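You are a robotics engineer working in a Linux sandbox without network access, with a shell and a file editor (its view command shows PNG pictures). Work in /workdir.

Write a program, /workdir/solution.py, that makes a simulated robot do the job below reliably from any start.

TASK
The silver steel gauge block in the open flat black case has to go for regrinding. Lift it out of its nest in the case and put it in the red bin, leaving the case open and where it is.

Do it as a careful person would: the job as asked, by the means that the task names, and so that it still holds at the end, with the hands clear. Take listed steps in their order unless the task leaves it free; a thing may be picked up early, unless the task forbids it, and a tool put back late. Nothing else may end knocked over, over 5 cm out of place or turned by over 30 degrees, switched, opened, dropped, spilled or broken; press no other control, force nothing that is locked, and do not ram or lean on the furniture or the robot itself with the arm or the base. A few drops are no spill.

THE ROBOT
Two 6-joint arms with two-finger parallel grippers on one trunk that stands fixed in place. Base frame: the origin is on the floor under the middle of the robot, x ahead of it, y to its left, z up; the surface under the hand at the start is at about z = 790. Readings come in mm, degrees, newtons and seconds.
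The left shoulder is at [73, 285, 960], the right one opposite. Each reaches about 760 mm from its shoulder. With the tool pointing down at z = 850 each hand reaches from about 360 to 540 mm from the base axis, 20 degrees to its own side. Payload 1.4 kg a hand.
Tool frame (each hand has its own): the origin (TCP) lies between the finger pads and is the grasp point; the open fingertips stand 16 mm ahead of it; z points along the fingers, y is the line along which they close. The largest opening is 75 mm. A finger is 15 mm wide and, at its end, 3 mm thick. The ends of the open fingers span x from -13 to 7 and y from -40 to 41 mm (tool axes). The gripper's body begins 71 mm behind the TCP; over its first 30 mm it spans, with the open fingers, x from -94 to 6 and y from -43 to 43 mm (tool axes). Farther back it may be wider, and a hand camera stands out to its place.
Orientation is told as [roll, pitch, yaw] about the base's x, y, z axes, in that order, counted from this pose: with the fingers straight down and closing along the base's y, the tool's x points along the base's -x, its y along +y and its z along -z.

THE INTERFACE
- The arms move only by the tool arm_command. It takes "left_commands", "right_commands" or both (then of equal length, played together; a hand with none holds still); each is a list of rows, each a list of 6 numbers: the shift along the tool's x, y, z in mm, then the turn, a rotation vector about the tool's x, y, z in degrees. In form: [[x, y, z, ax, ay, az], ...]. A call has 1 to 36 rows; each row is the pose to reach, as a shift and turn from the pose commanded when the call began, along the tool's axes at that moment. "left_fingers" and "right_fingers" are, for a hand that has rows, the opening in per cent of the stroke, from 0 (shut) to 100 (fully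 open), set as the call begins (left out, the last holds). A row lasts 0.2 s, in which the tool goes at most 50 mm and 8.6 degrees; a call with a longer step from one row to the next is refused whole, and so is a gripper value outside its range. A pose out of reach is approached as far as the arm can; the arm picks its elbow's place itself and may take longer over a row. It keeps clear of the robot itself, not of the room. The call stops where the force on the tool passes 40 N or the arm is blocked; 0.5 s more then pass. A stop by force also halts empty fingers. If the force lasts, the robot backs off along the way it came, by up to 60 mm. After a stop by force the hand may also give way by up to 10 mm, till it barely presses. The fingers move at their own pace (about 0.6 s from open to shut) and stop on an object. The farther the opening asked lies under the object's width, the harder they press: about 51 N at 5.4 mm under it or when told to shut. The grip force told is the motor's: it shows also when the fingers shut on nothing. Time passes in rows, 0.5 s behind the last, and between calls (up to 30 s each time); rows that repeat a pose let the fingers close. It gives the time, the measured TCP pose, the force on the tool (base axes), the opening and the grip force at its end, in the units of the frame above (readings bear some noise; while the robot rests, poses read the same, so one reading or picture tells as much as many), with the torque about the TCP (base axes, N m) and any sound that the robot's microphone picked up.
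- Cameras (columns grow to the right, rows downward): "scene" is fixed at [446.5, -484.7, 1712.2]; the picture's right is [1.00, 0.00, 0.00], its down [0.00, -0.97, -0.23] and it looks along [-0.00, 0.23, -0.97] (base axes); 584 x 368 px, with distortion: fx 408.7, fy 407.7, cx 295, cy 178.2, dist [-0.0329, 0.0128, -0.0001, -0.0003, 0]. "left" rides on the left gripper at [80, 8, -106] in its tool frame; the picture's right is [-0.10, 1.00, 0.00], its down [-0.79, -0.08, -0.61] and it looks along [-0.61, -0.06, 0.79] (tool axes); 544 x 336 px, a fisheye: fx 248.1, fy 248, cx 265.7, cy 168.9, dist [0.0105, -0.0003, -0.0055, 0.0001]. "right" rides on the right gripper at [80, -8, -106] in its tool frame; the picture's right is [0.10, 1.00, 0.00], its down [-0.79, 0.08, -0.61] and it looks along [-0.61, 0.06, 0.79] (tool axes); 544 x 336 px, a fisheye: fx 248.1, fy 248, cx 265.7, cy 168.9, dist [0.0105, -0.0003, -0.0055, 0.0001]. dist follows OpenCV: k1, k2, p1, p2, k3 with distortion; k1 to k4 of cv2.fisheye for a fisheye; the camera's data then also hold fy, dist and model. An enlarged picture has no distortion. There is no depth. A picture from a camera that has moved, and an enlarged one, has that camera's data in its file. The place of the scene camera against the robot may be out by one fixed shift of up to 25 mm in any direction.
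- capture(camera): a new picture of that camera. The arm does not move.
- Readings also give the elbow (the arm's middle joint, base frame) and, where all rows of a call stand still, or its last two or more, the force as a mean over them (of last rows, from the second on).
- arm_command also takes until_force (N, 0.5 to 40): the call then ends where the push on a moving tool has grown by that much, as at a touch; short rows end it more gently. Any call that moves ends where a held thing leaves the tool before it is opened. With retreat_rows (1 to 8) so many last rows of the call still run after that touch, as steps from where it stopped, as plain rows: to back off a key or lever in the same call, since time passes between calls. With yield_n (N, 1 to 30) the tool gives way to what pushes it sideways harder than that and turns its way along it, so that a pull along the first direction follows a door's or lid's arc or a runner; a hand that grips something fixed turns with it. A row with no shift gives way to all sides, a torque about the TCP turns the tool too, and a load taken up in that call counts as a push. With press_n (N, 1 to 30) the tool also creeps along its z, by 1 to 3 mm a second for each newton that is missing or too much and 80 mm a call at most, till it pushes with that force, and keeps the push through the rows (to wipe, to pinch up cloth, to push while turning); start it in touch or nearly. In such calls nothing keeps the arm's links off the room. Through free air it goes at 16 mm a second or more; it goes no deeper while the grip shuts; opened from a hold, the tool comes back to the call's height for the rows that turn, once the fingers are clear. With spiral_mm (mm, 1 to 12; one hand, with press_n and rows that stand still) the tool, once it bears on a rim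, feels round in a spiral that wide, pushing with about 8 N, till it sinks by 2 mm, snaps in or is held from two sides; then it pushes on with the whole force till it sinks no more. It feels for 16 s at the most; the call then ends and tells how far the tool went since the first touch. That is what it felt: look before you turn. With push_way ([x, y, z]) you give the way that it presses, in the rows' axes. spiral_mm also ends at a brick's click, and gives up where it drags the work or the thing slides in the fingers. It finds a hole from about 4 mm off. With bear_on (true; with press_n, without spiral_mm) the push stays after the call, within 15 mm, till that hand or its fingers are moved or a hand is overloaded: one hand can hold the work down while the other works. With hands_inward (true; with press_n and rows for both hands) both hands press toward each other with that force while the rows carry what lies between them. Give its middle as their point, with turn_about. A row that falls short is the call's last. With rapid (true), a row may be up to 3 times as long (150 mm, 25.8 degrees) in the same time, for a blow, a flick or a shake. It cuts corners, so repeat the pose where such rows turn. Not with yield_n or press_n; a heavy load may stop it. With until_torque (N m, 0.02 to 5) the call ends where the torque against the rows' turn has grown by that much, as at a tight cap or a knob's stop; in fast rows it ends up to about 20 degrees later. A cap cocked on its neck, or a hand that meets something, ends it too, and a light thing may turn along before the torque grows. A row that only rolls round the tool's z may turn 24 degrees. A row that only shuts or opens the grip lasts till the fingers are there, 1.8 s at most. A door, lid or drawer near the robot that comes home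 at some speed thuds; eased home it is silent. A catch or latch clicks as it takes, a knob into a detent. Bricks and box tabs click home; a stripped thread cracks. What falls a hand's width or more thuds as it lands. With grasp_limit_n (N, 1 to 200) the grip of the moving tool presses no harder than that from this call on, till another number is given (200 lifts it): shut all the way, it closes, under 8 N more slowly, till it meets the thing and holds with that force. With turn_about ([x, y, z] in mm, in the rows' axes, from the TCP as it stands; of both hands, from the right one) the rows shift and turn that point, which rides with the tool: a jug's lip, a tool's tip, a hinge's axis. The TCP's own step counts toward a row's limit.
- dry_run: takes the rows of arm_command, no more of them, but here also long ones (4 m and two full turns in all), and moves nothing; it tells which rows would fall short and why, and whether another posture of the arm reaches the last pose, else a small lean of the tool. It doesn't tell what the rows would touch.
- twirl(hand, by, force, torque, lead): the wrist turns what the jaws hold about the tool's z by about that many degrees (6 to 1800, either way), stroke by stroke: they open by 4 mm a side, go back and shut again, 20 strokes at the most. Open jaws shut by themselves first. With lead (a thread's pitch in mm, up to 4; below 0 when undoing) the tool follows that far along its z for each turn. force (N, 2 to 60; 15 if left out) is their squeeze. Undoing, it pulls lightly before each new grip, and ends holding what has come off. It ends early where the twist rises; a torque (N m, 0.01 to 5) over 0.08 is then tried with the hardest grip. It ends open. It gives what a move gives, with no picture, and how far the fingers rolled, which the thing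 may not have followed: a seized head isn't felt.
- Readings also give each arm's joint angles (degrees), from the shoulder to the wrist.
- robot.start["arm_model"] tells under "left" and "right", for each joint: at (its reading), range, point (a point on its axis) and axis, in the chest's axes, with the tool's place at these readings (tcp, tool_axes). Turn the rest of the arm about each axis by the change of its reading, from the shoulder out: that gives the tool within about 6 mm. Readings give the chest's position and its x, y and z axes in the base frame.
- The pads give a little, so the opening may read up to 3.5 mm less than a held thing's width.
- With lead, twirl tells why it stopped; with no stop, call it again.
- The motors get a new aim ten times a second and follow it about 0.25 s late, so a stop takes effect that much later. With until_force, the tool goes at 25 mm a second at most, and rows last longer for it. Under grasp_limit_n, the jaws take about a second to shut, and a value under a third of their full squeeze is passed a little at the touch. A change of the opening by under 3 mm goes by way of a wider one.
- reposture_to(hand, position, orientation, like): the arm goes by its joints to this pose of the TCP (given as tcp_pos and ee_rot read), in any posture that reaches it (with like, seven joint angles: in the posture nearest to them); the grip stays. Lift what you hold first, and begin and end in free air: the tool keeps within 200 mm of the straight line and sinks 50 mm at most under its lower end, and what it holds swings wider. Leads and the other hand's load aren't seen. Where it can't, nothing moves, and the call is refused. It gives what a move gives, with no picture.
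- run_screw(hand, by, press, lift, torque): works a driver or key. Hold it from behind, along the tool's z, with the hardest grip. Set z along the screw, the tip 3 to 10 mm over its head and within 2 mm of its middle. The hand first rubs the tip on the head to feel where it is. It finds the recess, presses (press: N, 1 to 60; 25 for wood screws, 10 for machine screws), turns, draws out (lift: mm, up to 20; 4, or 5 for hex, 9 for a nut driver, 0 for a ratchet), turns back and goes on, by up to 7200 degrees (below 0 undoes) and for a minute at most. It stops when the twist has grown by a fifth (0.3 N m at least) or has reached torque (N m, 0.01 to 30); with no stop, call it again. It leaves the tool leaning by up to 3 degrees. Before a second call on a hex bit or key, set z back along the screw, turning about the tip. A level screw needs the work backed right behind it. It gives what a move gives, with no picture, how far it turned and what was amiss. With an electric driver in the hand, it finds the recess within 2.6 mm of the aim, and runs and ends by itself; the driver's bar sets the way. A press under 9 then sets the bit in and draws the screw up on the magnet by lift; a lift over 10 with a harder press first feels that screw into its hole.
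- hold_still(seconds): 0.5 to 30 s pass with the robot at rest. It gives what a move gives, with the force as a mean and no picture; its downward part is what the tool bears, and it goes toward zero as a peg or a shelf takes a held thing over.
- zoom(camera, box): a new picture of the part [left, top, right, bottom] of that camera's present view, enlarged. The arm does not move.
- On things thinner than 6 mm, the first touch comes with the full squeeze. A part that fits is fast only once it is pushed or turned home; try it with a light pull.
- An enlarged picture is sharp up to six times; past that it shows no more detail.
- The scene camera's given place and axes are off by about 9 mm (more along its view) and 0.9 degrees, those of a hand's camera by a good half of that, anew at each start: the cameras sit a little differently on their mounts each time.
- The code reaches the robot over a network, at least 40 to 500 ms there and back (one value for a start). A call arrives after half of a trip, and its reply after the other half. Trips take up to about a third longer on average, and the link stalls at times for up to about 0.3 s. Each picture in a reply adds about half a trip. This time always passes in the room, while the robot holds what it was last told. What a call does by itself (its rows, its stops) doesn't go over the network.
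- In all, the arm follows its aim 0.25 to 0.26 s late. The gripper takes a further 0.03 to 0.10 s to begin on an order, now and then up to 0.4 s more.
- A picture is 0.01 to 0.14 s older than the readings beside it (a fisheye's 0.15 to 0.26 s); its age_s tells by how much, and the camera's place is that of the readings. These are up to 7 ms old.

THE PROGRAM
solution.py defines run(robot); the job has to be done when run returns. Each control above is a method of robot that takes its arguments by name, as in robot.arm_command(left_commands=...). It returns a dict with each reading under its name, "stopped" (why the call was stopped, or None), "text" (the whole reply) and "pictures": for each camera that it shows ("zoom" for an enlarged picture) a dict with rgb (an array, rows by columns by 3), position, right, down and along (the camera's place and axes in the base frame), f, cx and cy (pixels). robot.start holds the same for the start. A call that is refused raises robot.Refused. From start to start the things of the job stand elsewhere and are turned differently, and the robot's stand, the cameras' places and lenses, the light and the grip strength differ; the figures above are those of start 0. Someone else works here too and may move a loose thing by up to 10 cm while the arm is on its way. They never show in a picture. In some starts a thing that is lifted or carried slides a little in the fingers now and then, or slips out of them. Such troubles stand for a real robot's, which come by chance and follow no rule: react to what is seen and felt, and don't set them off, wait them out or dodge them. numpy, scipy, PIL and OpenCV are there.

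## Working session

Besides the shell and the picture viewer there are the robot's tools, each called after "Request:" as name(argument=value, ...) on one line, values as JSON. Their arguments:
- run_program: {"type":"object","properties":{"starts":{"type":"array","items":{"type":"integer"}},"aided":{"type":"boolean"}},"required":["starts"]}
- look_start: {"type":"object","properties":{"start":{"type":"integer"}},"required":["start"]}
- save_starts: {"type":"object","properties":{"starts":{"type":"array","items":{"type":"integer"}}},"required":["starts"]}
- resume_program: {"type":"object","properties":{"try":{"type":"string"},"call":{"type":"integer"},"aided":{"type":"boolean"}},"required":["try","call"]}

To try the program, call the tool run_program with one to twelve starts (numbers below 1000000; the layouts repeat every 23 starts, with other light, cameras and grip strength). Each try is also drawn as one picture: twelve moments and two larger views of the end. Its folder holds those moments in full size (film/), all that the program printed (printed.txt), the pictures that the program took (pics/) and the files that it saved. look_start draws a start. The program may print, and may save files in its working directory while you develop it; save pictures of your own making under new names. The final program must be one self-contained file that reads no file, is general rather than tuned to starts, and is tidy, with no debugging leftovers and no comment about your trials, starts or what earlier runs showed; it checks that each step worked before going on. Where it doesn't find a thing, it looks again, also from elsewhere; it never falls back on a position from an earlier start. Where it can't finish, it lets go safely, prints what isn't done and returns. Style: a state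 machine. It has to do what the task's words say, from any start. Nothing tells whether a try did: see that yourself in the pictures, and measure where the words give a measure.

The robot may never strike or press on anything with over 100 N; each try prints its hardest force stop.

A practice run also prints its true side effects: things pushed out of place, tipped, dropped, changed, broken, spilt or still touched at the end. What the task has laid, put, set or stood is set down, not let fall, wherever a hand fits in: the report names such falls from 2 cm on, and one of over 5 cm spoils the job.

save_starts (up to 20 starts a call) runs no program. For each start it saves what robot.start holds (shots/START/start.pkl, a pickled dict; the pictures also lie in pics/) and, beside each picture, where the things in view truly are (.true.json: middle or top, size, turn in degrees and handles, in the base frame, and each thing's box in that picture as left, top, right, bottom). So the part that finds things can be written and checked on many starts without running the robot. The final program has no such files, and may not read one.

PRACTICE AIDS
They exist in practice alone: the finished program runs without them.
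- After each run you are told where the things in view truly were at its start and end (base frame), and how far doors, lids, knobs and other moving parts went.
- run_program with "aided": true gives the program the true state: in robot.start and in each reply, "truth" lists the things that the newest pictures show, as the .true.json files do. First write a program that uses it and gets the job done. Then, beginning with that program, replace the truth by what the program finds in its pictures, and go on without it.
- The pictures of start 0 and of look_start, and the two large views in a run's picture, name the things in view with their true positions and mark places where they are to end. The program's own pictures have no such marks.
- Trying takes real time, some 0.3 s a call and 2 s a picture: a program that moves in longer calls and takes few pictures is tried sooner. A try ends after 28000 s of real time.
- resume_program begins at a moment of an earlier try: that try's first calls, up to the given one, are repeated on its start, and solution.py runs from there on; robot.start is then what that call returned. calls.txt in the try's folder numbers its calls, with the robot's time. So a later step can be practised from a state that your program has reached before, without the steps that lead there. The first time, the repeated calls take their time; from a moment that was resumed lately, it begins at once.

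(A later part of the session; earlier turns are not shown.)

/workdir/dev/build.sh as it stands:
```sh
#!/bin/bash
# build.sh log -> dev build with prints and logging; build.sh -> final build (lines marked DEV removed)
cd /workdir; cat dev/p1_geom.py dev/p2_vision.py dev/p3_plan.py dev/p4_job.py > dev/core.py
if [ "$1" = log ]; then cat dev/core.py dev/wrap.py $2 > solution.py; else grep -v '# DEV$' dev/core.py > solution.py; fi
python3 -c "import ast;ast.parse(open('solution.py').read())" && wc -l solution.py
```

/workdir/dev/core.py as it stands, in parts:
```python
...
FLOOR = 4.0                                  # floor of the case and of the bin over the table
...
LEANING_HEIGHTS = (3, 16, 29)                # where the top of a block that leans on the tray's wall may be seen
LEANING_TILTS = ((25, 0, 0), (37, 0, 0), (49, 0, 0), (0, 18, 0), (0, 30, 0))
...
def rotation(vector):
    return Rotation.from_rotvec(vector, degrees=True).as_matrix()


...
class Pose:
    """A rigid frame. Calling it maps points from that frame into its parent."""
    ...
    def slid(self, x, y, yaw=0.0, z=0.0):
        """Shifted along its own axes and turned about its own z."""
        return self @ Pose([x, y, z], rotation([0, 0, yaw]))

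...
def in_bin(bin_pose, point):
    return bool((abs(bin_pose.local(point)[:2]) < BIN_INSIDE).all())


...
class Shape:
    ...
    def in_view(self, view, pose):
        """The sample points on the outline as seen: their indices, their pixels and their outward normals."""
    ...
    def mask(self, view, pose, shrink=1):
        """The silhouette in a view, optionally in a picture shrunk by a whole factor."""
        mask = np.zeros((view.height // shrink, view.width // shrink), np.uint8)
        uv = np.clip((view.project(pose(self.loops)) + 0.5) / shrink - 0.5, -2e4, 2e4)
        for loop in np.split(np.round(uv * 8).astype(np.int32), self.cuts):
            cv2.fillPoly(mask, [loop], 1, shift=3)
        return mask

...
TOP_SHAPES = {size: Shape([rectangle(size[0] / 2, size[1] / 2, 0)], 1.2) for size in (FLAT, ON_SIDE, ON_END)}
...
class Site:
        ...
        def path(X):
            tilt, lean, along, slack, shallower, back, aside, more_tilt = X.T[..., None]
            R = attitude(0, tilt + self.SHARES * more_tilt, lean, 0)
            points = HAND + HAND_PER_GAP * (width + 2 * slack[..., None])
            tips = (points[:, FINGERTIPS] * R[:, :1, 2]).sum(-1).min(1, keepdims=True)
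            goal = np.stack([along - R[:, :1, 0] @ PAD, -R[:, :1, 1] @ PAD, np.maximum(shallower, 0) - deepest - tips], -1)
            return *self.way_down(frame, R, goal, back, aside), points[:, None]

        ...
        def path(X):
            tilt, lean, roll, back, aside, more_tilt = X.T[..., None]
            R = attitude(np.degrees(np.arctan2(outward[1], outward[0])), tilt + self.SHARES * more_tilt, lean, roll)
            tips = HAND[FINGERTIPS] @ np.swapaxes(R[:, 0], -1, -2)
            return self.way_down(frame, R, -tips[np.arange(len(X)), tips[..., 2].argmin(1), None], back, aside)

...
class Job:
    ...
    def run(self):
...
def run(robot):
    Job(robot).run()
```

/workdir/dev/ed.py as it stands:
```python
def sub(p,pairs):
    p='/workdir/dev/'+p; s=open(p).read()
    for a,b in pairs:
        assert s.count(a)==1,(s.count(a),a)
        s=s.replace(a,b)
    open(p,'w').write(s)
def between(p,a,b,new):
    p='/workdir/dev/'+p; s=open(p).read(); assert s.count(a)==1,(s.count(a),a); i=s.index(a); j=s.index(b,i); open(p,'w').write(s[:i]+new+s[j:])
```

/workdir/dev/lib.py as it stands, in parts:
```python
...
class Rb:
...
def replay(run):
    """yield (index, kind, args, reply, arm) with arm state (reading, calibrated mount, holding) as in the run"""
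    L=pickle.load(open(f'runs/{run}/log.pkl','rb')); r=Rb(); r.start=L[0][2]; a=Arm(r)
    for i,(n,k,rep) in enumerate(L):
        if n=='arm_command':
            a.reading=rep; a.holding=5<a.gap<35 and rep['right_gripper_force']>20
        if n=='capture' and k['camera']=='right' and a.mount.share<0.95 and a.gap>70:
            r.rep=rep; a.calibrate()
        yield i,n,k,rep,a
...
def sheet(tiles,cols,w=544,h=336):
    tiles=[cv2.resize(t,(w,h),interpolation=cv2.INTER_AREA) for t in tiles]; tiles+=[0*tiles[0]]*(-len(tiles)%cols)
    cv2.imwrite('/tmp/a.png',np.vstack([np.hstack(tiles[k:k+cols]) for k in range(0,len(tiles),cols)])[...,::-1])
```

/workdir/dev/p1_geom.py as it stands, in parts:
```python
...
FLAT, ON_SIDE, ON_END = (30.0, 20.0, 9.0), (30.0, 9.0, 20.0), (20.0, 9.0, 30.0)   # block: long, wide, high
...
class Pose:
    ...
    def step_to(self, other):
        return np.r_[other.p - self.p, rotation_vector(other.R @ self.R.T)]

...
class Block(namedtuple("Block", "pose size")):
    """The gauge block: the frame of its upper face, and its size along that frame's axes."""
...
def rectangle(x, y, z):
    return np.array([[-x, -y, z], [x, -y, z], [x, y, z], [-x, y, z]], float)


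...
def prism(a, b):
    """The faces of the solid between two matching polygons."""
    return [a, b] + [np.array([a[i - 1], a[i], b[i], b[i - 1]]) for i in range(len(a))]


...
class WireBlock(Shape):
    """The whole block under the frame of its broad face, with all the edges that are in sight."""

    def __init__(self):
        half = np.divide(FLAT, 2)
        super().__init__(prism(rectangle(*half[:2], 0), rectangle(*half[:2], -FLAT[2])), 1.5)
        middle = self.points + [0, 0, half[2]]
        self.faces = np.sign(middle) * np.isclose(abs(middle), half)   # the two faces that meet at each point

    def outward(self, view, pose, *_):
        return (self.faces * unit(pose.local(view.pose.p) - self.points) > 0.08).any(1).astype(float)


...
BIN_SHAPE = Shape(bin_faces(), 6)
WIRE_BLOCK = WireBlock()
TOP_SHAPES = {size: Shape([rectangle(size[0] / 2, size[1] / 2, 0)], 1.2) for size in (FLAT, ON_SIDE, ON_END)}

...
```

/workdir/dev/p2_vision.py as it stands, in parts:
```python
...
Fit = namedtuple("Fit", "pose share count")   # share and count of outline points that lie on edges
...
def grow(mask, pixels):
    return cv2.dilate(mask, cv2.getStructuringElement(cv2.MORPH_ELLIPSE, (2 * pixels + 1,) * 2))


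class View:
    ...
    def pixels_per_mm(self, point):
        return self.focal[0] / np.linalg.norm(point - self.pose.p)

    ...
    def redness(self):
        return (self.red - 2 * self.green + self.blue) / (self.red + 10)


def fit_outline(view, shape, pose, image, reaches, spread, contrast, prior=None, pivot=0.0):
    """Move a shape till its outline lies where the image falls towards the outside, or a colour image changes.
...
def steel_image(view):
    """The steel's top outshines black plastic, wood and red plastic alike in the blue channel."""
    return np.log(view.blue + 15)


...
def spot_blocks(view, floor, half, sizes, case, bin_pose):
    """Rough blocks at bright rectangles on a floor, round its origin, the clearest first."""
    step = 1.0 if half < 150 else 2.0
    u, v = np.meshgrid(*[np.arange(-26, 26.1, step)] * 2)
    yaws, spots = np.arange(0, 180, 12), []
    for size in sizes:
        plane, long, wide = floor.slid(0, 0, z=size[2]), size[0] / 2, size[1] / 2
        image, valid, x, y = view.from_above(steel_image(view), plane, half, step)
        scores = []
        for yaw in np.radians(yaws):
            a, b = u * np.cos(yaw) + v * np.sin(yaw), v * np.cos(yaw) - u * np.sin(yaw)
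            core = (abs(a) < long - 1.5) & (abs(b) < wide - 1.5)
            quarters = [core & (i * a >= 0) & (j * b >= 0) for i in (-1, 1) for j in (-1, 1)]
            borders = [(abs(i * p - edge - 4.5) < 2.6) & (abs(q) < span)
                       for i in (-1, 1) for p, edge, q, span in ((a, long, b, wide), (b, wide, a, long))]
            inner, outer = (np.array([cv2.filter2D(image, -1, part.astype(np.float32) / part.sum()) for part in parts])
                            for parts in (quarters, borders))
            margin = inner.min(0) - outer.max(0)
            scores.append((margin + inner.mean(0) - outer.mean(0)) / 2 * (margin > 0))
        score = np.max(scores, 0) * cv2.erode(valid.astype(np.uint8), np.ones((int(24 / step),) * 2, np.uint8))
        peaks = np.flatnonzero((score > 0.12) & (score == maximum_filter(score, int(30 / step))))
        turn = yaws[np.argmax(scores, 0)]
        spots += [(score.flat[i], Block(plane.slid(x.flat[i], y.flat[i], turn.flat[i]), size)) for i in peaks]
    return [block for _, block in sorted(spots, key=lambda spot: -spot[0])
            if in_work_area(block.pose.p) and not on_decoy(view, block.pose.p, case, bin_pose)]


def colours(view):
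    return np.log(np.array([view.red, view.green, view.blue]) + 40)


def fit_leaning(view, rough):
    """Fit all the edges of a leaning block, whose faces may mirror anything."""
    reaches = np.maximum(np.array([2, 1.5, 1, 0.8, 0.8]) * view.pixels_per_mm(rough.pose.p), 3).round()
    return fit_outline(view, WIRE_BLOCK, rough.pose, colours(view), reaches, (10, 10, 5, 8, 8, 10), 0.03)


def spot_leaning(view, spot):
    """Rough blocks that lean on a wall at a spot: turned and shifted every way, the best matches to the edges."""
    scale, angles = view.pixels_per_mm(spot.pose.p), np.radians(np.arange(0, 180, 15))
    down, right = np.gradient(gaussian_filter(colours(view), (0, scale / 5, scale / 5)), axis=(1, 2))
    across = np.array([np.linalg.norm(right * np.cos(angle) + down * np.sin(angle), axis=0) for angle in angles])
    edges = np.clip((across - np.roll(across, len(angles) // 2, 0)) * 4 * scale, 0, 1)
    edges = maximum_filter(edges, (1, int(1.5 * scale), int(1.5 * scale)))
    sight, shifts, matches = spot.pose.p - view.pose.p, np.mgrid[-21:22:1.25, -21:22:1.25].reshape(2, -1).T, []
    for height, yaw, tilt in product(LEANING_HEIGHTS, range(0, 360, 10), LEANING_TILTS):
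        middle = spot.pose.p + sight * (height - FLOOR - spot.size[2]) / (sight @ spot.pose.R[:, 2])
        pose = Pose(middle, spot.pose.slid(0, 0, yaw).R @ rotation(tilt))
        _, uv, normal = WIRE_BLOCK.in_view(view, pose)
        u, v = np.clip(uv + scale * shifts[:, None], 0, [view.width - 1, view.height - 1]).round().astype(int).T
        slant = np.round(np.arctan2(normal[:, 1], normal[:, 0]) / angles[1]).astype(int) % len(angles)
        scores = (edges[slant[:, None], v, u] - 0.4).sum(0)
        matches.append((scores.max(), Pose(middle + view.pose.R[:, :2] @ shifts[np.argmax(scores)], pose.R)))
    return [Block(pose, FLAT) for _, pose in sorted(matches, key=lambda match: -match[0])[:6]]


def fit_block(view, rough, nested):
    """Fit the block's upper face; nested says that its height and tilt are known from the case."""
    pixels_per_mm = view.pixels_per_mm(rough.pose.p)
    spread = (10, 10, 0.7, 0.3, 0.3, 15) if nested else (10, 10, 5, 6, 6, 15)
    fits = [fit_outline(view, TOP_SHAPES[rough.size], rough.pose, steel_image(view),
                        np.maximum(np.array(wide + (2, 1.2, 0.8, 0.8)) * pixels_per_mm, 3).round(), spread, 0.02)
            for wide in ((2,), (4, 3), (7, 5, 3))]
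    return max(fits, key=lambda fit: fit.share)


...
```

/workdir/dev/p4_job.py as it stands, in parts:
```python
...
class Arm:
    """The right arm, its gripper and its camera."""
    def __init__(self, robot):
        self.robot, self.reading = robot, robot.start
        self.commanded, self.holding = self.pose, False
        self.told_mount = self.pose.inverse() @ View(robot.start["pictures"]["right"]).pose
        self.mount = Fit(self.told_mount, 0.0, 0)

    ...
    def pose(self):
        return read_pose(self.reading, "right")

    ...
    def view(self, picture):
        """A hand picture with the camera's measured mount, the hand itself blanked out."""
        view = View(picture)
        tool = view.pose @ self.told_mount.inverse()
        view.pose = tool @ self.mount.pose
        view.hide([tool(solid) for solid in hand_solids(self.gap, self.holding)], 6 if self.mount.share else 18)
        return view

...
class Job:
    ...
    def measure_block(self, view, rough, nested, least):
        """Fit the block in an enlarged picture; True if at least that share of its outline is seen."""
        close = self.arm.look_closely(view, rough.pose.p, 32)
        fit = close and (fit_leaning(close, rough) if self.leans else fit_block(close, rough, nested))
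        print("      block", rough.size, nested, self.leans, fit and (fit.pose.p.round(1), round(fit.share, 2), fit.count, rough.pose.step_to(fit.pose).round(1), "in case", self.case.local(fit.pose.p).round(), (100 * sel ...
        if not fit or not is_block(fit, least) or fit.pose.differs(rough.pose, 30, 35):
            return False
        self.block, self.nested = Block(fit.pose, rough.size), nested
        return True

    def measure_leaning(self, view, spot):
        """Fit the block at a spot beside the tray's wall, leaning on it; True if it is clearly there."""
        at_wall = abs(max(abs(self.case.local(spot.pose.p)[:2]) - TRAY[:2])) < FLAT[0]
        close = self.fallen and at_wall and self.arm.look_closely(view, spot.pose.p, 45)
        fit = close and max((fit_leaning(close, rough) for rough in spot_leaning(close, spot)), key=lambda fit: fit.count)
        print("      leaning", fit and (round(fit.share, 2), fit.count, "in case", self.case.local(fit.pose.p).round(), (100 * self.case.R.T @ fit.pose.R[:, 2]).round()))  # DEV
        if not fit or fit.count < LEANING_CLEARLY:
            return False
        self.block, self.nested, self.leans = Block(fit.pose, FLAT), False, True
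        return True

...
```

```bash
cd /workdir; python3 - <<'E'
import pickle,sys
sys.path.insert(0,'dev')
from lib import *
def tiles_for(run,idx):
    L=pickle.load(open(f'runs/{run}/log.pkl','rb')); tiles=[]
    for i in idx:
        for c,p in L[i][2]['pictures'].items():
            im=np.array(p['rgb']).copy(); h,w=im.shape[:2]
            s=min(544/w,420/h); im=cv2.resize(im,None,fx=s,fy=s,interpolation=cv2.INTER_AREA)
            t=np.zeros((420,544,3),np.uint8); t[:im.shape[0],:im.shape[1]]=im
            cv2.putText(t,str(i),(5,20),0,0.7,(0,255,0),2); tiles.append(t)
    return tiles
L=pickle.load(open('runs/026_start71/log.pkl','rb'))
idx=[i for i,(n,k,r) in enumerate(L) if n in('capture','zoom') and k['camera']=='right'][-9:-3]
print(idx)
sheet(tiles_for('026_start68',[99,100,109,113,117,120])+tiles_for('026_start71',idx),4,544,420)
E
```

```text
[283, 284, 287, 290, 293, 294]
```

View /tmp/a.png

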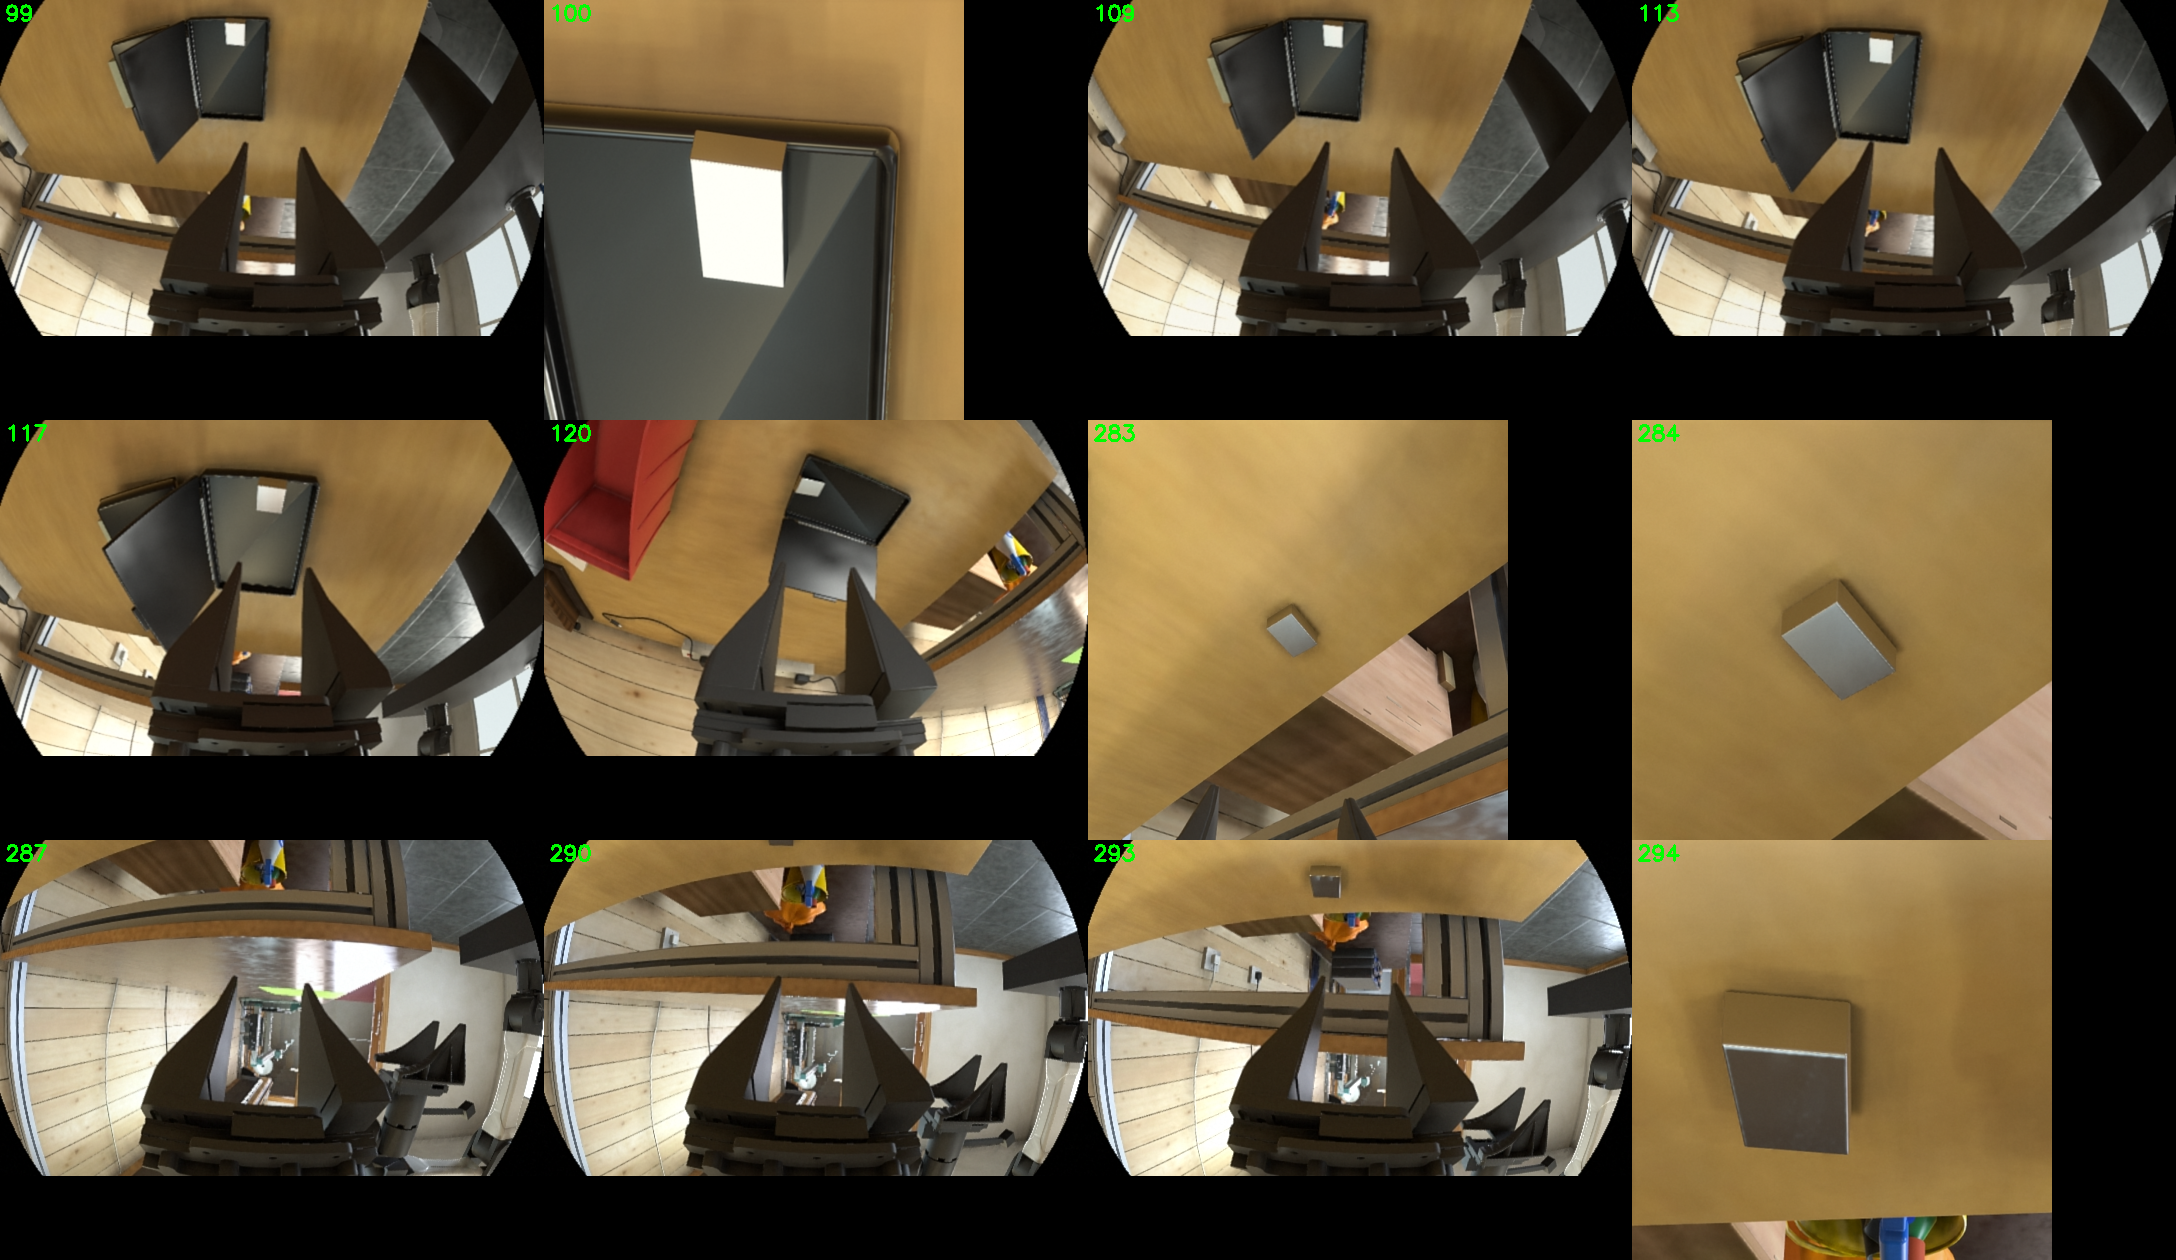

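```bash
cd /workdir
cp dev/core.py dev/core_026.py
cat > dev/rerun.py <<'E'
# replay logged runs through the code that made them, recording each block measurement
import sys,pickle,io,contextlib,numpy as np
from multiprocessing import Pool
def one(run):
    g={}; src=open('dev/core_026.py').read()
    if run.startswith('026'): src+=open('dev/inject.py').read()
    exec(compile(src,'core','exec'),g)
    L=pickle.load(open(f'runs/{run}/log.pkl','rb'))
    class Stop(Exception): pass
    class R:
        start=L[0][2]; i=0
        class Refused(Exception): pass
        def __getattr__(s,n):
            def f(**k):
                s.i+=1
                if s.i>=len(L) or L[s.i][0]!=n or (n=='zoom' and L[s.i][1]['box']!=k['box']): raise Stop
                return L[s.i][2]
            return f
    r=R(); J=g['Job']; rec=[]; mb=J.measure_block
    P=lambda p: p and (p.p,p.R)
    def m(self,view,rough,nested,least):
        i0=r.i; leans=self.leans; ok=mb(self,view,rough,nested,least)
        if r.i>i0: rec.append(dict(run=run,i=r.i,rough=P(rough.pose),size=rough.size,nested=nested,least=least,leans=leans,ok=ok,fit=P(self.block.pose) if ok else None,
            mount=P(self.arm.mount.pose),gap=self.arm.gap,case=P(self.case),bin=P(self.bin),table=P(self.table),state=sys._getframe(1).f_code.co_name))
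        return ok
    J.measure_block=m
    try:
        with contextlib.redirect_stdout(io.StringIO()): g['run'](r)
    except Stop: pass
    print(run,r.i,len(L),len(rec),flush=True)
    return rec
if __name__=='__main__':
    with Pool(4) as p: recs=sum(p.map(one,sys.argv[1:],1),[])
    pickle.dump(recs,open('dev/recs.pkl','wb'))
E
nproc; time OMP_NUM_THREADS=1 python3 dev/rerun.py $(ls runs | grep -E "^02[46]")
```

```text
2
024_start102 51 52 4
024_start100 58 59 6
024_start101 53 54 5
024_start104 50 64 4
024_start105 42 81 5
024_start106 57 58 6
024_start108 53 54 5
024_start103 127 134 16
024_start107 72 73 8
024_start109 50 57 5
024_start110 53 54 4
024_start111 56 57 5
026_start67 149 150 18
026_start65 139 140 23
026_start66 207 208 64
026_start69 169 170 22
026_start70 197 198 31
026_start72 153 154 20
026_start68 278 279 44
026_start73 244 245 33
026_start74 334 335 45
026_start71 301 302 52
real	4m11.876s
user	7m54.605s
sys	0m15.788s
```

```bash
cd /workdir; cat > dev/t27.py <<'E'
import sys; sys.path.insert(0,'dev')
from lib import *
recs=pickle.load(open('dev/recs.pkl','rb')); logs={}
def view_of(r):
    if r['run'] not in logs: logs.clear(); logs[r['run']]=pickle.load(open(f"runs/{r['run']}/log.pkl",'rb'))
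    L=logs[r['run']]; rb=Rb(); rb.start=L[0][2]; a=Arm(rb); a.mount=Fit(Pose(*r['mount']),1,1); a.reading={'right_finger_gap':r['gap']}
    pic=L[r['i']][2]['pictures']['zoom']; return a.view(pic),pic
if __name__=='__main__':
  for r in recs:
    if not r['ok']: continue
    v,pic=view_of(r); pose=Pose(*r['fit']); m=TOP_SHAPES[r['size']].mask(v,pose)>0
    ring=(grow(m.astype(np.uint8),25)>0)&~(grow(m.astype(np.uint8),6)>0)
    red=v.redness(); s=steel_image(v)
    inb=in_bin(Pose(*r['bin']),pose.p)
    a,b=np.median(red[m]),np.median(s[m])-np.median(s[ring])
    if a>0.05 or b<0.45 or inb: print(r['run'],r['i'],r['state'],r['size'],r['leans'],'inbin' if inb else '',round(a,2),round(b,2))
E
python3 dev/t27.py
```

```text
024_start100 53 <genexpr> (30.0, 20.0, 9.0) False inbin 0.04 1.09
024_start101 27 follow_block (30.0, 20.0, 9.0) False  -0.04 0.43
024_start101 48 <genexpr> (30.0, 20.0, 9.0) False inbin 0.02 0.95
024_start102 46 <genexpr> (30.0, 20.0, 9.0) False inbin -0.02 0.99
024_start105 27 follow_block (30.0, 20.0, 9.0) False  -0.03 0.43
024_start106 52 <genexpr> (30.0, 20.0, 9.0) False inbin 0.02 1.31
024_start107 67 <genexpr> (30.0, 20.0, 9.0) False inbin 0.03 1.0
024_start108 48 <genexpr> (30.0, 20.0, 9.0) False inbin 0.0 1.15
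024_start110 26 follow_block (30.0, 20.0, 9.0) False  -0.03 0.37
024_start110 48 <genexpr> (30.0, 20.0, 9.0) False inbin 0.0 1.04
024_start111 51 <genexpr> (30.0, 20.0, 9.0) False inbin 0.09 0.88
026_start65 72 follow_block (30.0, 20.0, 9.0) False  -0.07 0.38
026_start65 75 follow_block (30.0, 20.0, 9.0) False  -0.07 0.36
026_start65 115 follow_block (30.0, 9.0, 20.0) False  -0.08 0.41
026_start65 118 follow_block (30.0, 9.0, 20.0) False  -0.06 0.01
026_start65 123 follow_block (30.0, 9.0, 20.0) False  -0.06 -0.03
026_start66 27 follow_block (30.0, 20.0, 9.0) False  -0.05 0.41
026_start66 30 follow_block (30.0, 20.0, 9.0) False  -0.05 0.37
026_start66 76 follow_block (30.0, 20.0, 9.0) False  0.37 0.63
026_start66 79 follow_block (30.0, 20.0, 9.0) False  0.66 0.01
026_start66 95 follow_block (30.0, 20.0, 9.0) False  0.64 -0.0
026_start66 99 follow_block (30.0, 20.0, 9.0) False  0.66 0.0
026_start66 102 follow_block (30.0, 20.0, 9.0) False  0.67 -0.0
026_start66 105 follow_block (30.0, 20.0, 9.0) False  0.67 0.0
026_start66 203 <genexpr> (30.0, 9.0, 20.0) False inbin 0.45 0.53
026_start67 144 <genexpr> (30.0, 20.0, 9.0) False inbin -0.1 1.14
026_start69 117 follow_block (30.0, 20.0, 9.0) True  -0.04 0.09
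026_start69 121 follow_block (30.0, 20.0, 9.0) True  -0.03 -0.01
026_start69 164 <genexpr> (30.0, 20.0, 9.0) False inbin -0.08 1.01
026_start70 29 follow_block (30.0, 20.0, 9.0) False  -0.04 0.43
026_start70 158 follow_block (30.0, 9.0, 20.0) False  -0.05 0.36
026_start70 192 <genexpr> (30.0, 9.0, 20.0) False inbin 0.08 0.74
026_start72 88 follow_block (30.0, 20.0, 9.0) False  -0.07 0.44
026_start73 46 follow_block (30.0, 20.0, 9.0) False  -0.06 0.37
026_start73 50 follow_block (30.0, 20.0, 9.0) False  -0.06 0.35
026_start73 54 follow_block (30.0, 20.0, 9.0) False  -0.06 0.31
026_start73 119 follow_block (20.0, 9.0, 30.0) False  -0.07 0.38
026_start73 123 follow_block (20.0, 9.0, 30.0) False  -0.07 0.38
026_start73 126 follow_block (20.0, 9.0, 30.0) False  -0.07 0.39
026_start73 155 follow_block (30.0, 20.0, 9.0) False  -0.07 0.43
026_start73 166 <genexpr> (30.0, 20.0, 9.0) False  -0.06 0.44
026_start73 173 follow_block (30.0, 20.0, 9.0) False  -0.08 0.36
026_start73 177 follow_block (30.0, 20.0, 9.0) False  -0.07 0.3
026_start73 180 follow_block (30.0, 20.0, 9.0) False  -0.07 0.25
026_start73 183 follow_block (30.0, 20.0, 9.0) False  -0.07 0.26
026_start73 207 follow_block (30.0, 20.0, 9.0) False  -0.07 0.34
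026_start73 211 follow_block (30.0, 20.0, 9.0) False  -0.07 0.3
026_start73 214 follow_block (30.0, 20.0, 9.0) False  -0.06 0.21
026_start73 217 follow_block (30.0, 20.0, 9.0) False  -0.06 0.2
026_start73 239 <genexpr> (30.0, 20.0, 9.0) False inbin 0.05 0.79
026_start74 266 follow_block (30.0, 20.0, 9.0) False  0.05 0.45
026_start74 269 follow_block (30.0, 20.0, 9.0) False  0.02 0.38
026_start74 291 follow_block (30.0, 20.0, 9.0) False  0.08 0.41
026_start74 294 follow_block (30.0, 20.0, 9.0) False  0.1 0.29
026_start74 298 follow_block (30.0, 20.0, 9.0) False  0.01 0.43
```

```bash
cd /workdir/dev; python3 - <<'E'
from ed import *
sub('p1_geom.py',[('''    """The whole block under the frame of its broad face, with all the edges that are in sight."""

    def __init__(self):
        half = np.divide(FLAT, 2)
        super().__init__(prism(rectangle(*half[:2], 0), rectangle(*half[:2], -FLAT[2])), 1.5)
''','''    """The whole block under the frame of its upper face, with all the edges that are in sight."""

    def __init__(self, size):
        half = np.divide(size, 2)
        super().__init__(prism(rectangle(*half[:2], 0), rectangle(*half[:2], -size[2])), 1.5)
'''),('''WIRE_BLOCK = WireBlock()
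''','''WIRE_SHAPES = {size: WireBlock(size) for size in (FLAT, ON_SIDE, ON_END)}
''')])
sub('p2_vision.py',[('''def fit_leaning(view, rough):
    """Fit all the edges of a leaning block, whose faces may mirror anything."""
    reaches = np.maximum(np.array([2, 1.5, 1, 0.8, 0.8]) * view.pixels_per_mm(rough.pose.p), 3).round()
    return fit_outline(view, WIRE_BLOCK, rough.pose, colours(view), reaches, (10, 10, 5, 8, 8, 10), 0.03)
''','''def fit_edges(view, rough):
    """Fit all the edges of a block that is tilted or seen aslant, so that its faces may mirror anything."""
    fits = [fit_outline(view, WIRE_SHAPES[rough.size], rough.pose, colours(view), reaches_at(view, rough, wide),
                        (10, 10, 5, 8, 8, 10), 0.03) for wide in ((2, 1.5), (4, 3, 2))]
    return max(fits, key=lambda fit: fit.count)
'''),('WIRE_BLOCK.in_view','WIRE_SHAPES[FLAT].in_view'),
('''def colours(view):''','''def reaches_at(view, block, wide):
    """Search widths in pixels that narrow from the given ones, in mm at a block, to a fine one."""
    return np.maximum(np.array(wide + (1.2, 0.8, 0.8)) * view.pixels_per_mm(block.pose.p), 3).round()


def colours(view):'''),
('''    pixels_per_mm = view.pixels_per_mm(rough.pose.p)
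    spread = (10, 10, 0.7''','''    spread = (10, 10, 0.7'''),
('''steel_image(view),
                        np.maximum(np.array(wide + (2, 1.2, 0.8, 0.8)) * pixels_per_mm, 3).round(), spread, 0.02)
            for wide in ((2,), (4, 3), (7, 5, 3))]''','''steel_image(view), reaches_at(view, rough, wide),
                        spread, 0.02) for wide in ((2, 2), (4, 3, 2), (7, 5, 3, 2))]''')])
sub('p4_job.py',[('(fit_leaning(close, rough) if','(fit_edges(close, rough) if'),('max((fit_leaning(close, rough)','max((fit_edges(close, rough)')])
E
./build.sh log >/dev/null; cd ..; cat > dev/t28.py <<'E'
import sys; sys.path.insert(0,'dev')
from t27 import *
rows=[]
for r in recs:
    if r['state']!='follow_block': continue
    v,pic=view_of(r); rough=Block(Pose(*r['rough']),r['size'])
    f=fit_edges(v,rough); t=fit_block(v,rough,r['nested'])
    d=Pose(*r['fit']).step_to(f.pose) if r['ok'] else rough.pose.step_to(f.pose)
    if not r['ok'] or f.share<0.75 or np.linalg.norm(d[:2])>2.0 or t.share<0.8: print(r['run'],r['i'],r['size'][2],'L' if r['leans'] else '',r['ok'],'top',round(t.share,2),'wire',round(f.share,2),f.count,d.round(1))
E
python3 dev/t28.py
```

```text
024_start103 27 9.0  False top 0.24 wire 0.14 13 [ 3.7  0.1  1.8 -0.1 -1.2  0.1]
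024_start107 27 9.0  False top 0.3 wire 0.16 15 [ 4.4  0.8  2.  -0.  -0.8 -0.1]
026_start65 118 20.0  True top 0.75 wire 0.88 103 [ 1.  -0.5 -0.5 -1.7 -0.8 -1.5]
026_start65 123 20.0  True top 0.77 wire 0.88 103 [ 2.8 -1.7 -1.   0.3  1.3 -0.8]
026_start66 55 9.0  True top 0.82 wire 0.47 46 [ 0.1 -0.1 -0.4  2.8  1.2  0.3]
026_start66 59 9.0  False top 0.4 wire 0.29 28 [-1.6 -2.4 -1.4  0.7 -2.2 13.2]
026_start66 68 9.0  True top 0.85 wire 0.55 64 [ 1.4 -2.  -4.8  2.  -4.8  0.5]
026_start66 72 9.0  True top 0.72 wire 0.6 59 [ 0.1 -0.  -0.2  0.9  0.7  0.1]
026_start66 76 9.0  True top 0.74 wire 0.44 43 [ 0.1  0.3 -1.4 -0.  -1.2 -0.3]
026_start66 79 9.0  True top 0.73 wire 0.22 22 [-1.2 -0.   0.1  2.2 -0.2  2.1]
026_start66 91 9.0  True top 0.71 wire 0.39 38 [ 0.4  0.5 -2.2 -1.8 -1.6 -0.3]
026_start66 95 9.0  True top 0.67 wire 0.3 29 [ 4.6  0.8 -0.4 -0.2  0.4 -0.8]
026_start66 99 9.0  True top 0.71 wire 0.14 14 [-3.1  1.   1.8  0.  -2.2 -0.4]
026_start66 102 9.0  True top 0.73 wire 0.33 32 [ 1.3 -1.4  2.6 -2.5 -0.9 -5.4]
026_start66 105 9.0  True top 0.61 wire 0.34 33 [ 1.6 -3.1 -0.3 -1.9 -2.4 -2.6]
026_start66 137 9.0  False top 0.51 wire 0.32 38 [-1.9 -2.1  0.9  0.3  1.5  2.6]
026_start68 24 9.0  False top 0.0 wire 0.0 0 [0. 0. 0. 0. 0. 0.]
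026_start68 79 9.0  True top 1.0 wire 0.98 96 [ 2.1  0.8 -1.   0.7 -0.5  0.6]
026_start68 100 9.0 L False top 1.0 wire 0.38 35 [ 1.3 -1.   0.1  8.8 -2.9 -4.5]
026_start69 85 9.0  True top 0.88 wire 0.92 90 [ 0.6  2.7 -3.   1.4 -2.9 -2.3]
026_start69 88 9.0  True top 0.87 wire 0.92 90 [ 0.1  2.6 -2.   1.2 -1.7 -2.4]
026_start69 117 9.0 L True top 0.78 wire 0.97 88 [-0. -0.  0. -0. -0. -0.]
026_start69 121 9.0 L True top 0.78 wire 0.95 86 [ 0. -0. -0.  0.  0. -0.]
026_start69 124 9.0 L False top 0.02 wire 0.14 13 [-1.  -0.  -0.3 -1.6  0.   2.4]
026_start69 136 9.0  True top 0.82 wire 0.78 71 [ 8.6 -1.5 -1.4  1.6  8.5  0.5]
026_start70 56 9.0  True top 1.0 wire 0.65 59 [3.6 6.1 0.5 0.9 1.  0.6]
026_start70 87 9.0  True top 1.0 wire 0.63 57 [ 3.1  4.8 -0.8 -1.8 -0.2 -0.1]
026_start70 122 9.0  True top 1.0 wire 0.65 59 [ 2.3  4.2 -0.7 -2.6 -0.1 -0.2]
026_start70 158 20.0  True top 0.98 wire 0.35 41 [-5.8  6.8  0.9 -8.8 -4.2  0.4]
026_start71 24 9.0  False top 0.0 wire 0.01 1 [-2.4 -0.1 -0.5 -0.2 -0.1  0.3]
026_start71 84 30.0  False top 0.5 wire 0.28 33 [ 0.1 -0.9 -0.  -2.2 -5.6 -6.2]
026_start71 174 9.0  False top 0.12 wire 0.13 12 [ 0.9  2.   0.8 -0.2  0.2  1.6]
026_start71 189 9.0  False top 0.13 wire 0.12 11 [ 0.1  2.3  0.7 -0.5  2.2 -0.5]
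026_start71 204 9.0  False top 0.13 wire 0.12 11 [ 2.9  0.9  0.5 -0.4  1.5 -0.5]
026_start71 219 9.0  False top 0.16 wire 0.13 12 [ 1.   1.3  0.4 -0.6  0.8  0.7]
026_start71 234 9.0  False top 0.15 wire 0.12 11 [ 1.3  1.2  0.4 -1.1 -1.2  1.7]
026_start71 249 9.0  False top 0.16 wire 0.12 11 [-0.3  2.   0.6 -1.3 -2.   1.4]
026_start71 264 9.0  False top 0.1 wire 0.12 11 [ 2.   1.6  0.7 -0.1 -1.2  2.1]
026_start71 279 9.0  False top 0.13 wire 0.13 12 [ 3.4  1.4  0.8 -0.2 -0.1  0. ]
026_start71 294 9.0  False top 0.1 wire 0.14 13 [ 0.2  1.6  0.4 -1.2 -1.1  0.6]
026_start73 28 9.0  False top 0.49 wire 0.34 31 [ 2.9  1.5  0.9  1.6 -7.8  2.5]
026_start73 50 9.0  True top 1.0 wire 0.98 89 [ 2.1  0.5 -1.   0.8 -0.2  0.2]
026_start73 112 30.0  True top 1.0 wire 0.93 85 [-1.5 -1.4  2.2  0.8 -0.7  0.9]
026_start73 152 9.0  True top 1.0 wire 0.44 52 [-3.1 -1.3 -3.5 -2.7 -4.7 -1.8]
026_start73 155 9.0  True top 1.0 wire 0.87 102 [ 2.7  2.2 -2.   1.  -0.9  0.7]
026_start74 26 9.0  False top 0.28 wire 0.14 13 [ 5.1 -0.2  2.1 -0.1 -1.4  0.1]
026_start74 150 9.0  False top 0.6 wire 0.35 41 [ 4.6  0.9 -1.9 -2.3  0.2 -2.3]
026_start74 189 9.0  True top 1.0 wire 0.59 54 [ 0.6  7.   0.3  7.3 -0.9  6.2]
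026_start74 294 9.0  True top 0.93 wire 0.56 51 [ 2.   7.6 -0.4  3.2 -0.6  7. ]
```

```bash
cd /workdir/dev; python3 - <<'E'
from ed import *
between('p2_vision.py','def fit_edges(view, rough):','def fit_block(view, rough, nested):','''def ways_to_lean(view, spot):
    """Rough blocks that would be seen at a spot if they leant on a wall there."""
    sight = (spot.pose.p - view.pose.p) / ((spot.pose.p - view.pose.p) @ spot.pose.R[:, 2])
    return [Block(Pose(spot.pose.p + sight * (height - FLOOR - spot.size[2]), spot.pose.slid(0, 0, yaw).R @ rotation(tilt)), FLAT)
            for height, yaw, tilt in product(LEANING_HEIGHTS, range(0, 360, 10), LEANING_TILTS)]


def shift_onto_edges(view, blocks):
    """Shift rough blocks across the view to where their edges match best; the best matches first."""
    scale, angles = view.pixels_per_mm(blocks[0].pose.p), np.radians(np.arange(0, 180, 15))
    down, right = np.gradient(gaussian_filter(colours(view), (0, scale / 5, scale / 5)), axis=(1, 2))
    across = np.array([np.linalg.norm(right * np.cos(angle) + down * np.sin(angle), axis=0) for angle in angles])
    edges = np.clip((across - np.roll(across, len(angles) // 2, 0)) * 4 * scale, 0, 1)
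    edges = maximum_filter(edges, (1, int(1.5 * scale), int(1.5 * scale)))
    shifts, matches = np.mgrid[-21:22:1.25, -21:22:1.25].reshape(2, -1).T, []
    for pose, size in blocks:
        _, uv, normal = WIRE_SHAPES[size].in_view(view, pose)
        u, v = np.clip(uv + scale * shifts[:, None], 0, [view.width - 1, view.height - 1]).round().astype(int).T
        slant = np.round(np.arctan2(normal[:, 1], normal[:, 0]) / angles[1]).astype(int) % len(angles)
        scores = (edges[slant[:, None], v, u] - 0.4).sum(0)
        matches.append((scores.max(), Block(Pose(pose.p + view.pose.R[:, :2] @ shifts[np.argmax(scores)], pose.R), size)))
    return [block for _, block in sorted(matches, key=lambda match: -match[0])]


def fit_edges(view, roughs):
    """Fit all the edges of a block that is tilted or seen aslant, so that its faces may mirror anything."""
    fits = [fit_outline(view, WIRE_SHAPES[rough.size], rough.pose, colours(view), reaches_at(view, rough, (2, 1.5)),
                        (10, 10, 5, 8, 8, 10), 0.03) for rough in shift_onto_edges(view, roughs)[:6]]
    return max(fits, key=lambda fit: fit.count)


''')
E
grep -n "^def fit_block" -A3 p2_vision.py; cat ed.py; ./build.sh log >/dev/null; cd ..; sed -i 's/fit_edges(v,rough)/fit_edges(v,[rough])/' dev/t28.py; python3 dev/t28.py
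```

```text
324:def fit_block(view, rough, nested):
325-    """Fit the block's upper face; nested says that its height and tilt are known from the case."""
326-    spread = (10, 10, 0.7, 0.3, 0.3, 15) if nested else (10, 10, 5, 6, 6, 15)
327-    fits = [fit_outline(view, TOP_SHAPES[rough.size], rough.pose, steel_image(view), reaches_at(view, rough, wide),
def sub(p,pairs):
    p='/workdir/dev/'+p; s=open(p).read()
    for a,b in pairs:
        assert s.count(a)==1,(s.count(a),a)
        s=s.replace(a,b)
    open(p,'w').write(s)
def between(p,a,b,new):
    p='/workdir/dev/'+p; s=open(p).read(); assert s.count(a)==1,(s.count(a),a); i=s.index(a); j=s.index(b,i); open(p,'w').write(s[:i]+new+s[j:])
024_start103 27 9.0  False top 0.24 wire 0.4 36 [  5.5 -19.1  10.6   0.8  -2.9   1.1]
024_start107 27 9.0  False top 0.3 wire 0.47 41 [  1.6 -19.4  11.    1.2  -6.7   2.7]
026_start65 118 20.0  True top 0.75 wire 0.89 104 [ 1.8 -1.  -0.5  0.4  1.6 -1.2]
026_start65 123 20.0  True top 0.77 wire 0.87 102 [ 3.  -1.8 -1.2  0.6  1.2 -0.3]
026_start66 51 9.0  True top 0.84 wire 0.74 73 [ 0.1  0.1 -0.5 -0.1  0.8 -0. ]
026_start66 55 9.0  True top 0.82 wire 0.45 44 [-0.7  5.6 -1.6  2.7 -2.5  1.2]
026_start66 59 9.0  False top 0.4 wire 0.37 36 [-5.4 16.8  4.3 -1.5  0.8  1.7]
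026_start66 72 9.0  True top 0.72 wire 0.6 59 [ 0.1 -0.  -0.2  0.8  0.8  0.1]
026_start66 76 9.0  True top 0.74 wire 0.38 34 [-1.9 11.2 -0.8 -1.2 -1.7  1.1]
026_start66 79 9.0  True top 0.73 wire 0.29 19 [  8.8 -15.8  -3.9   2.7   0.7   0.6]
026_start66 91 9.0  True top 0.71 wire 0.46 54 [-1.   8.3 -3.8 -0.8 -6.2  0.9]
026_start66 95 9.0  True top 0.67 wire 0.35 34 [-4.2 18.4  5.9  0.7  0.5  0.1]
026_start66 99 9.0  True top 0.71 wire 0.37 32 [-17.  -15.1  -6.8   1.5  -0.1   3.3]
026_start66 102 9.0  True top 0.73 wire 0.35 34 [ 5.9 -2.7 -1.   1.   0.1 -0.6]
026_start66 105 9.0  True top 0.61 wire 0.34 33 [ 0.1 -4.9 -1.7  3.9 -1.4 -0.9]
026_start66 137 9.0  False top 0.51 wire 0.21 24 [-24.6  13.3  -2.7   2.7   1.6   0.8]
026_start68 24 9.0  False top 0.0 wire 0.37 34 [  1.6 -20.6   9.3  -0.2   0.2   0.5]
026_start68 79 9.0  True top 1.0 wire 0.98 96 [ 2.1  0.8 -1.   0.7 -0.5  0.6]
026_start68 100 9.0 L False top 1.0 wire 0.91 107 [ 5.9  2.5  1.6  2.2 -1.7  0.2]
026_start69 85 9.0  True top 0.88 wire 0.92 90 [ 0.6  2.6 -3.   1.4 -2.9 -2.3]
026_start69 88 9.0  True top 0.87 wire 0.92 90 [ 0.1  2.6 -2.   1.2 -1.7 -2.4]
026_start69 117 9.0 L True top 0.78 wire 0.97 88 [-0.  0.  0. -0. -0. -0.]
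026_start69 121 9.0 L True top 0.78 wire 0.95 86 [-0.  0.  0. -0.  0. -0.]
026_start69 124 9.0 L False top 0.02 wire 0.38 28 [-11.8   2.1 -18.9  -2.5   4.1   0.6]
026_start71 24 9.0  False top 0.0 wire 0.4 36 [  8.1 -19.1  15.3   0.3  -0.7   0.3]
026_start71 84 30.0  False top 0.5 wire 0.9 82 [ 8.9  0.4  1.2  0.9 -0.4  0.2]
026_start71 174 9.0  False top 0.12 wire 0.89 81 [14.1 14.  -1.4  1.4  0.6 -0. ]
026_start71 189 9.0  False top 0.13 wire 0.71 65 [12.5  6.6  3.8 -1.4 -2.8 -0.6]
026_start71 204 9.0  False top 0.13 wire 0.88 80 [14.5 12.7 -1.3  1.4  1.3  0.1]
026_start71 219 9.0  False top 0.16 wire 0.7 64 [11.3  8.7  2.  -1.2 -3.1  0.1]
026_start71 234 9.0  False top 0.15 wire 0.69 63 [11.5  8.8  2.  -1.2 -3.  -0.2]
026_start71 249 9.0  False top 0.16 wire 0.51 46 [10.7  4.2 -3.8 -2.4  0.7  2.1]
026_start71 264 9.0  False top 0.1 wire 0.71 65 [13.   9.1  2.2 -1.4 -3.5 -0.3]
026_start71 279 9.0  False top 0.13 wire 0.71 65 [12.4  5.6  4.7 -1.6 -2.7 -1.1]
026_start71 294 9.0  False top 0.1 wire 0.8 73 [12.7 10.3  0.7 -0.3 -1.6  0.9]
026_start73 28 9.0  False top 0.49 wire 0.45 41 [  3.4 -21.5   3.2   1.1  -1.7   0.6]
026_start73 50 9.0  True top 1.0 wire 0.98 89 [ 2.1  0.5 -1.   0.8 -0.2  0.2]
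026_start73 112 30.0  True top 1.0 wire 0.92 84 [-1.5 -1.4  2.2  0.8 -0.8  0.9]
026_start73 155 9.0  True top 1.0 wire 0.86 101 [ 2.7  2.3 -2.   1.  -0.9  0.7]
026_start74 26 9.0  False top 0.28 wire 0.38 35 [  5.  -21.3   2.7  -0.8   2.4  -0.3]
026_start74 150 9.0  False top 0.6 wire 0.95 86 [ 3.9 -6.7 -2.   0.5 -0.1  0.4]
```

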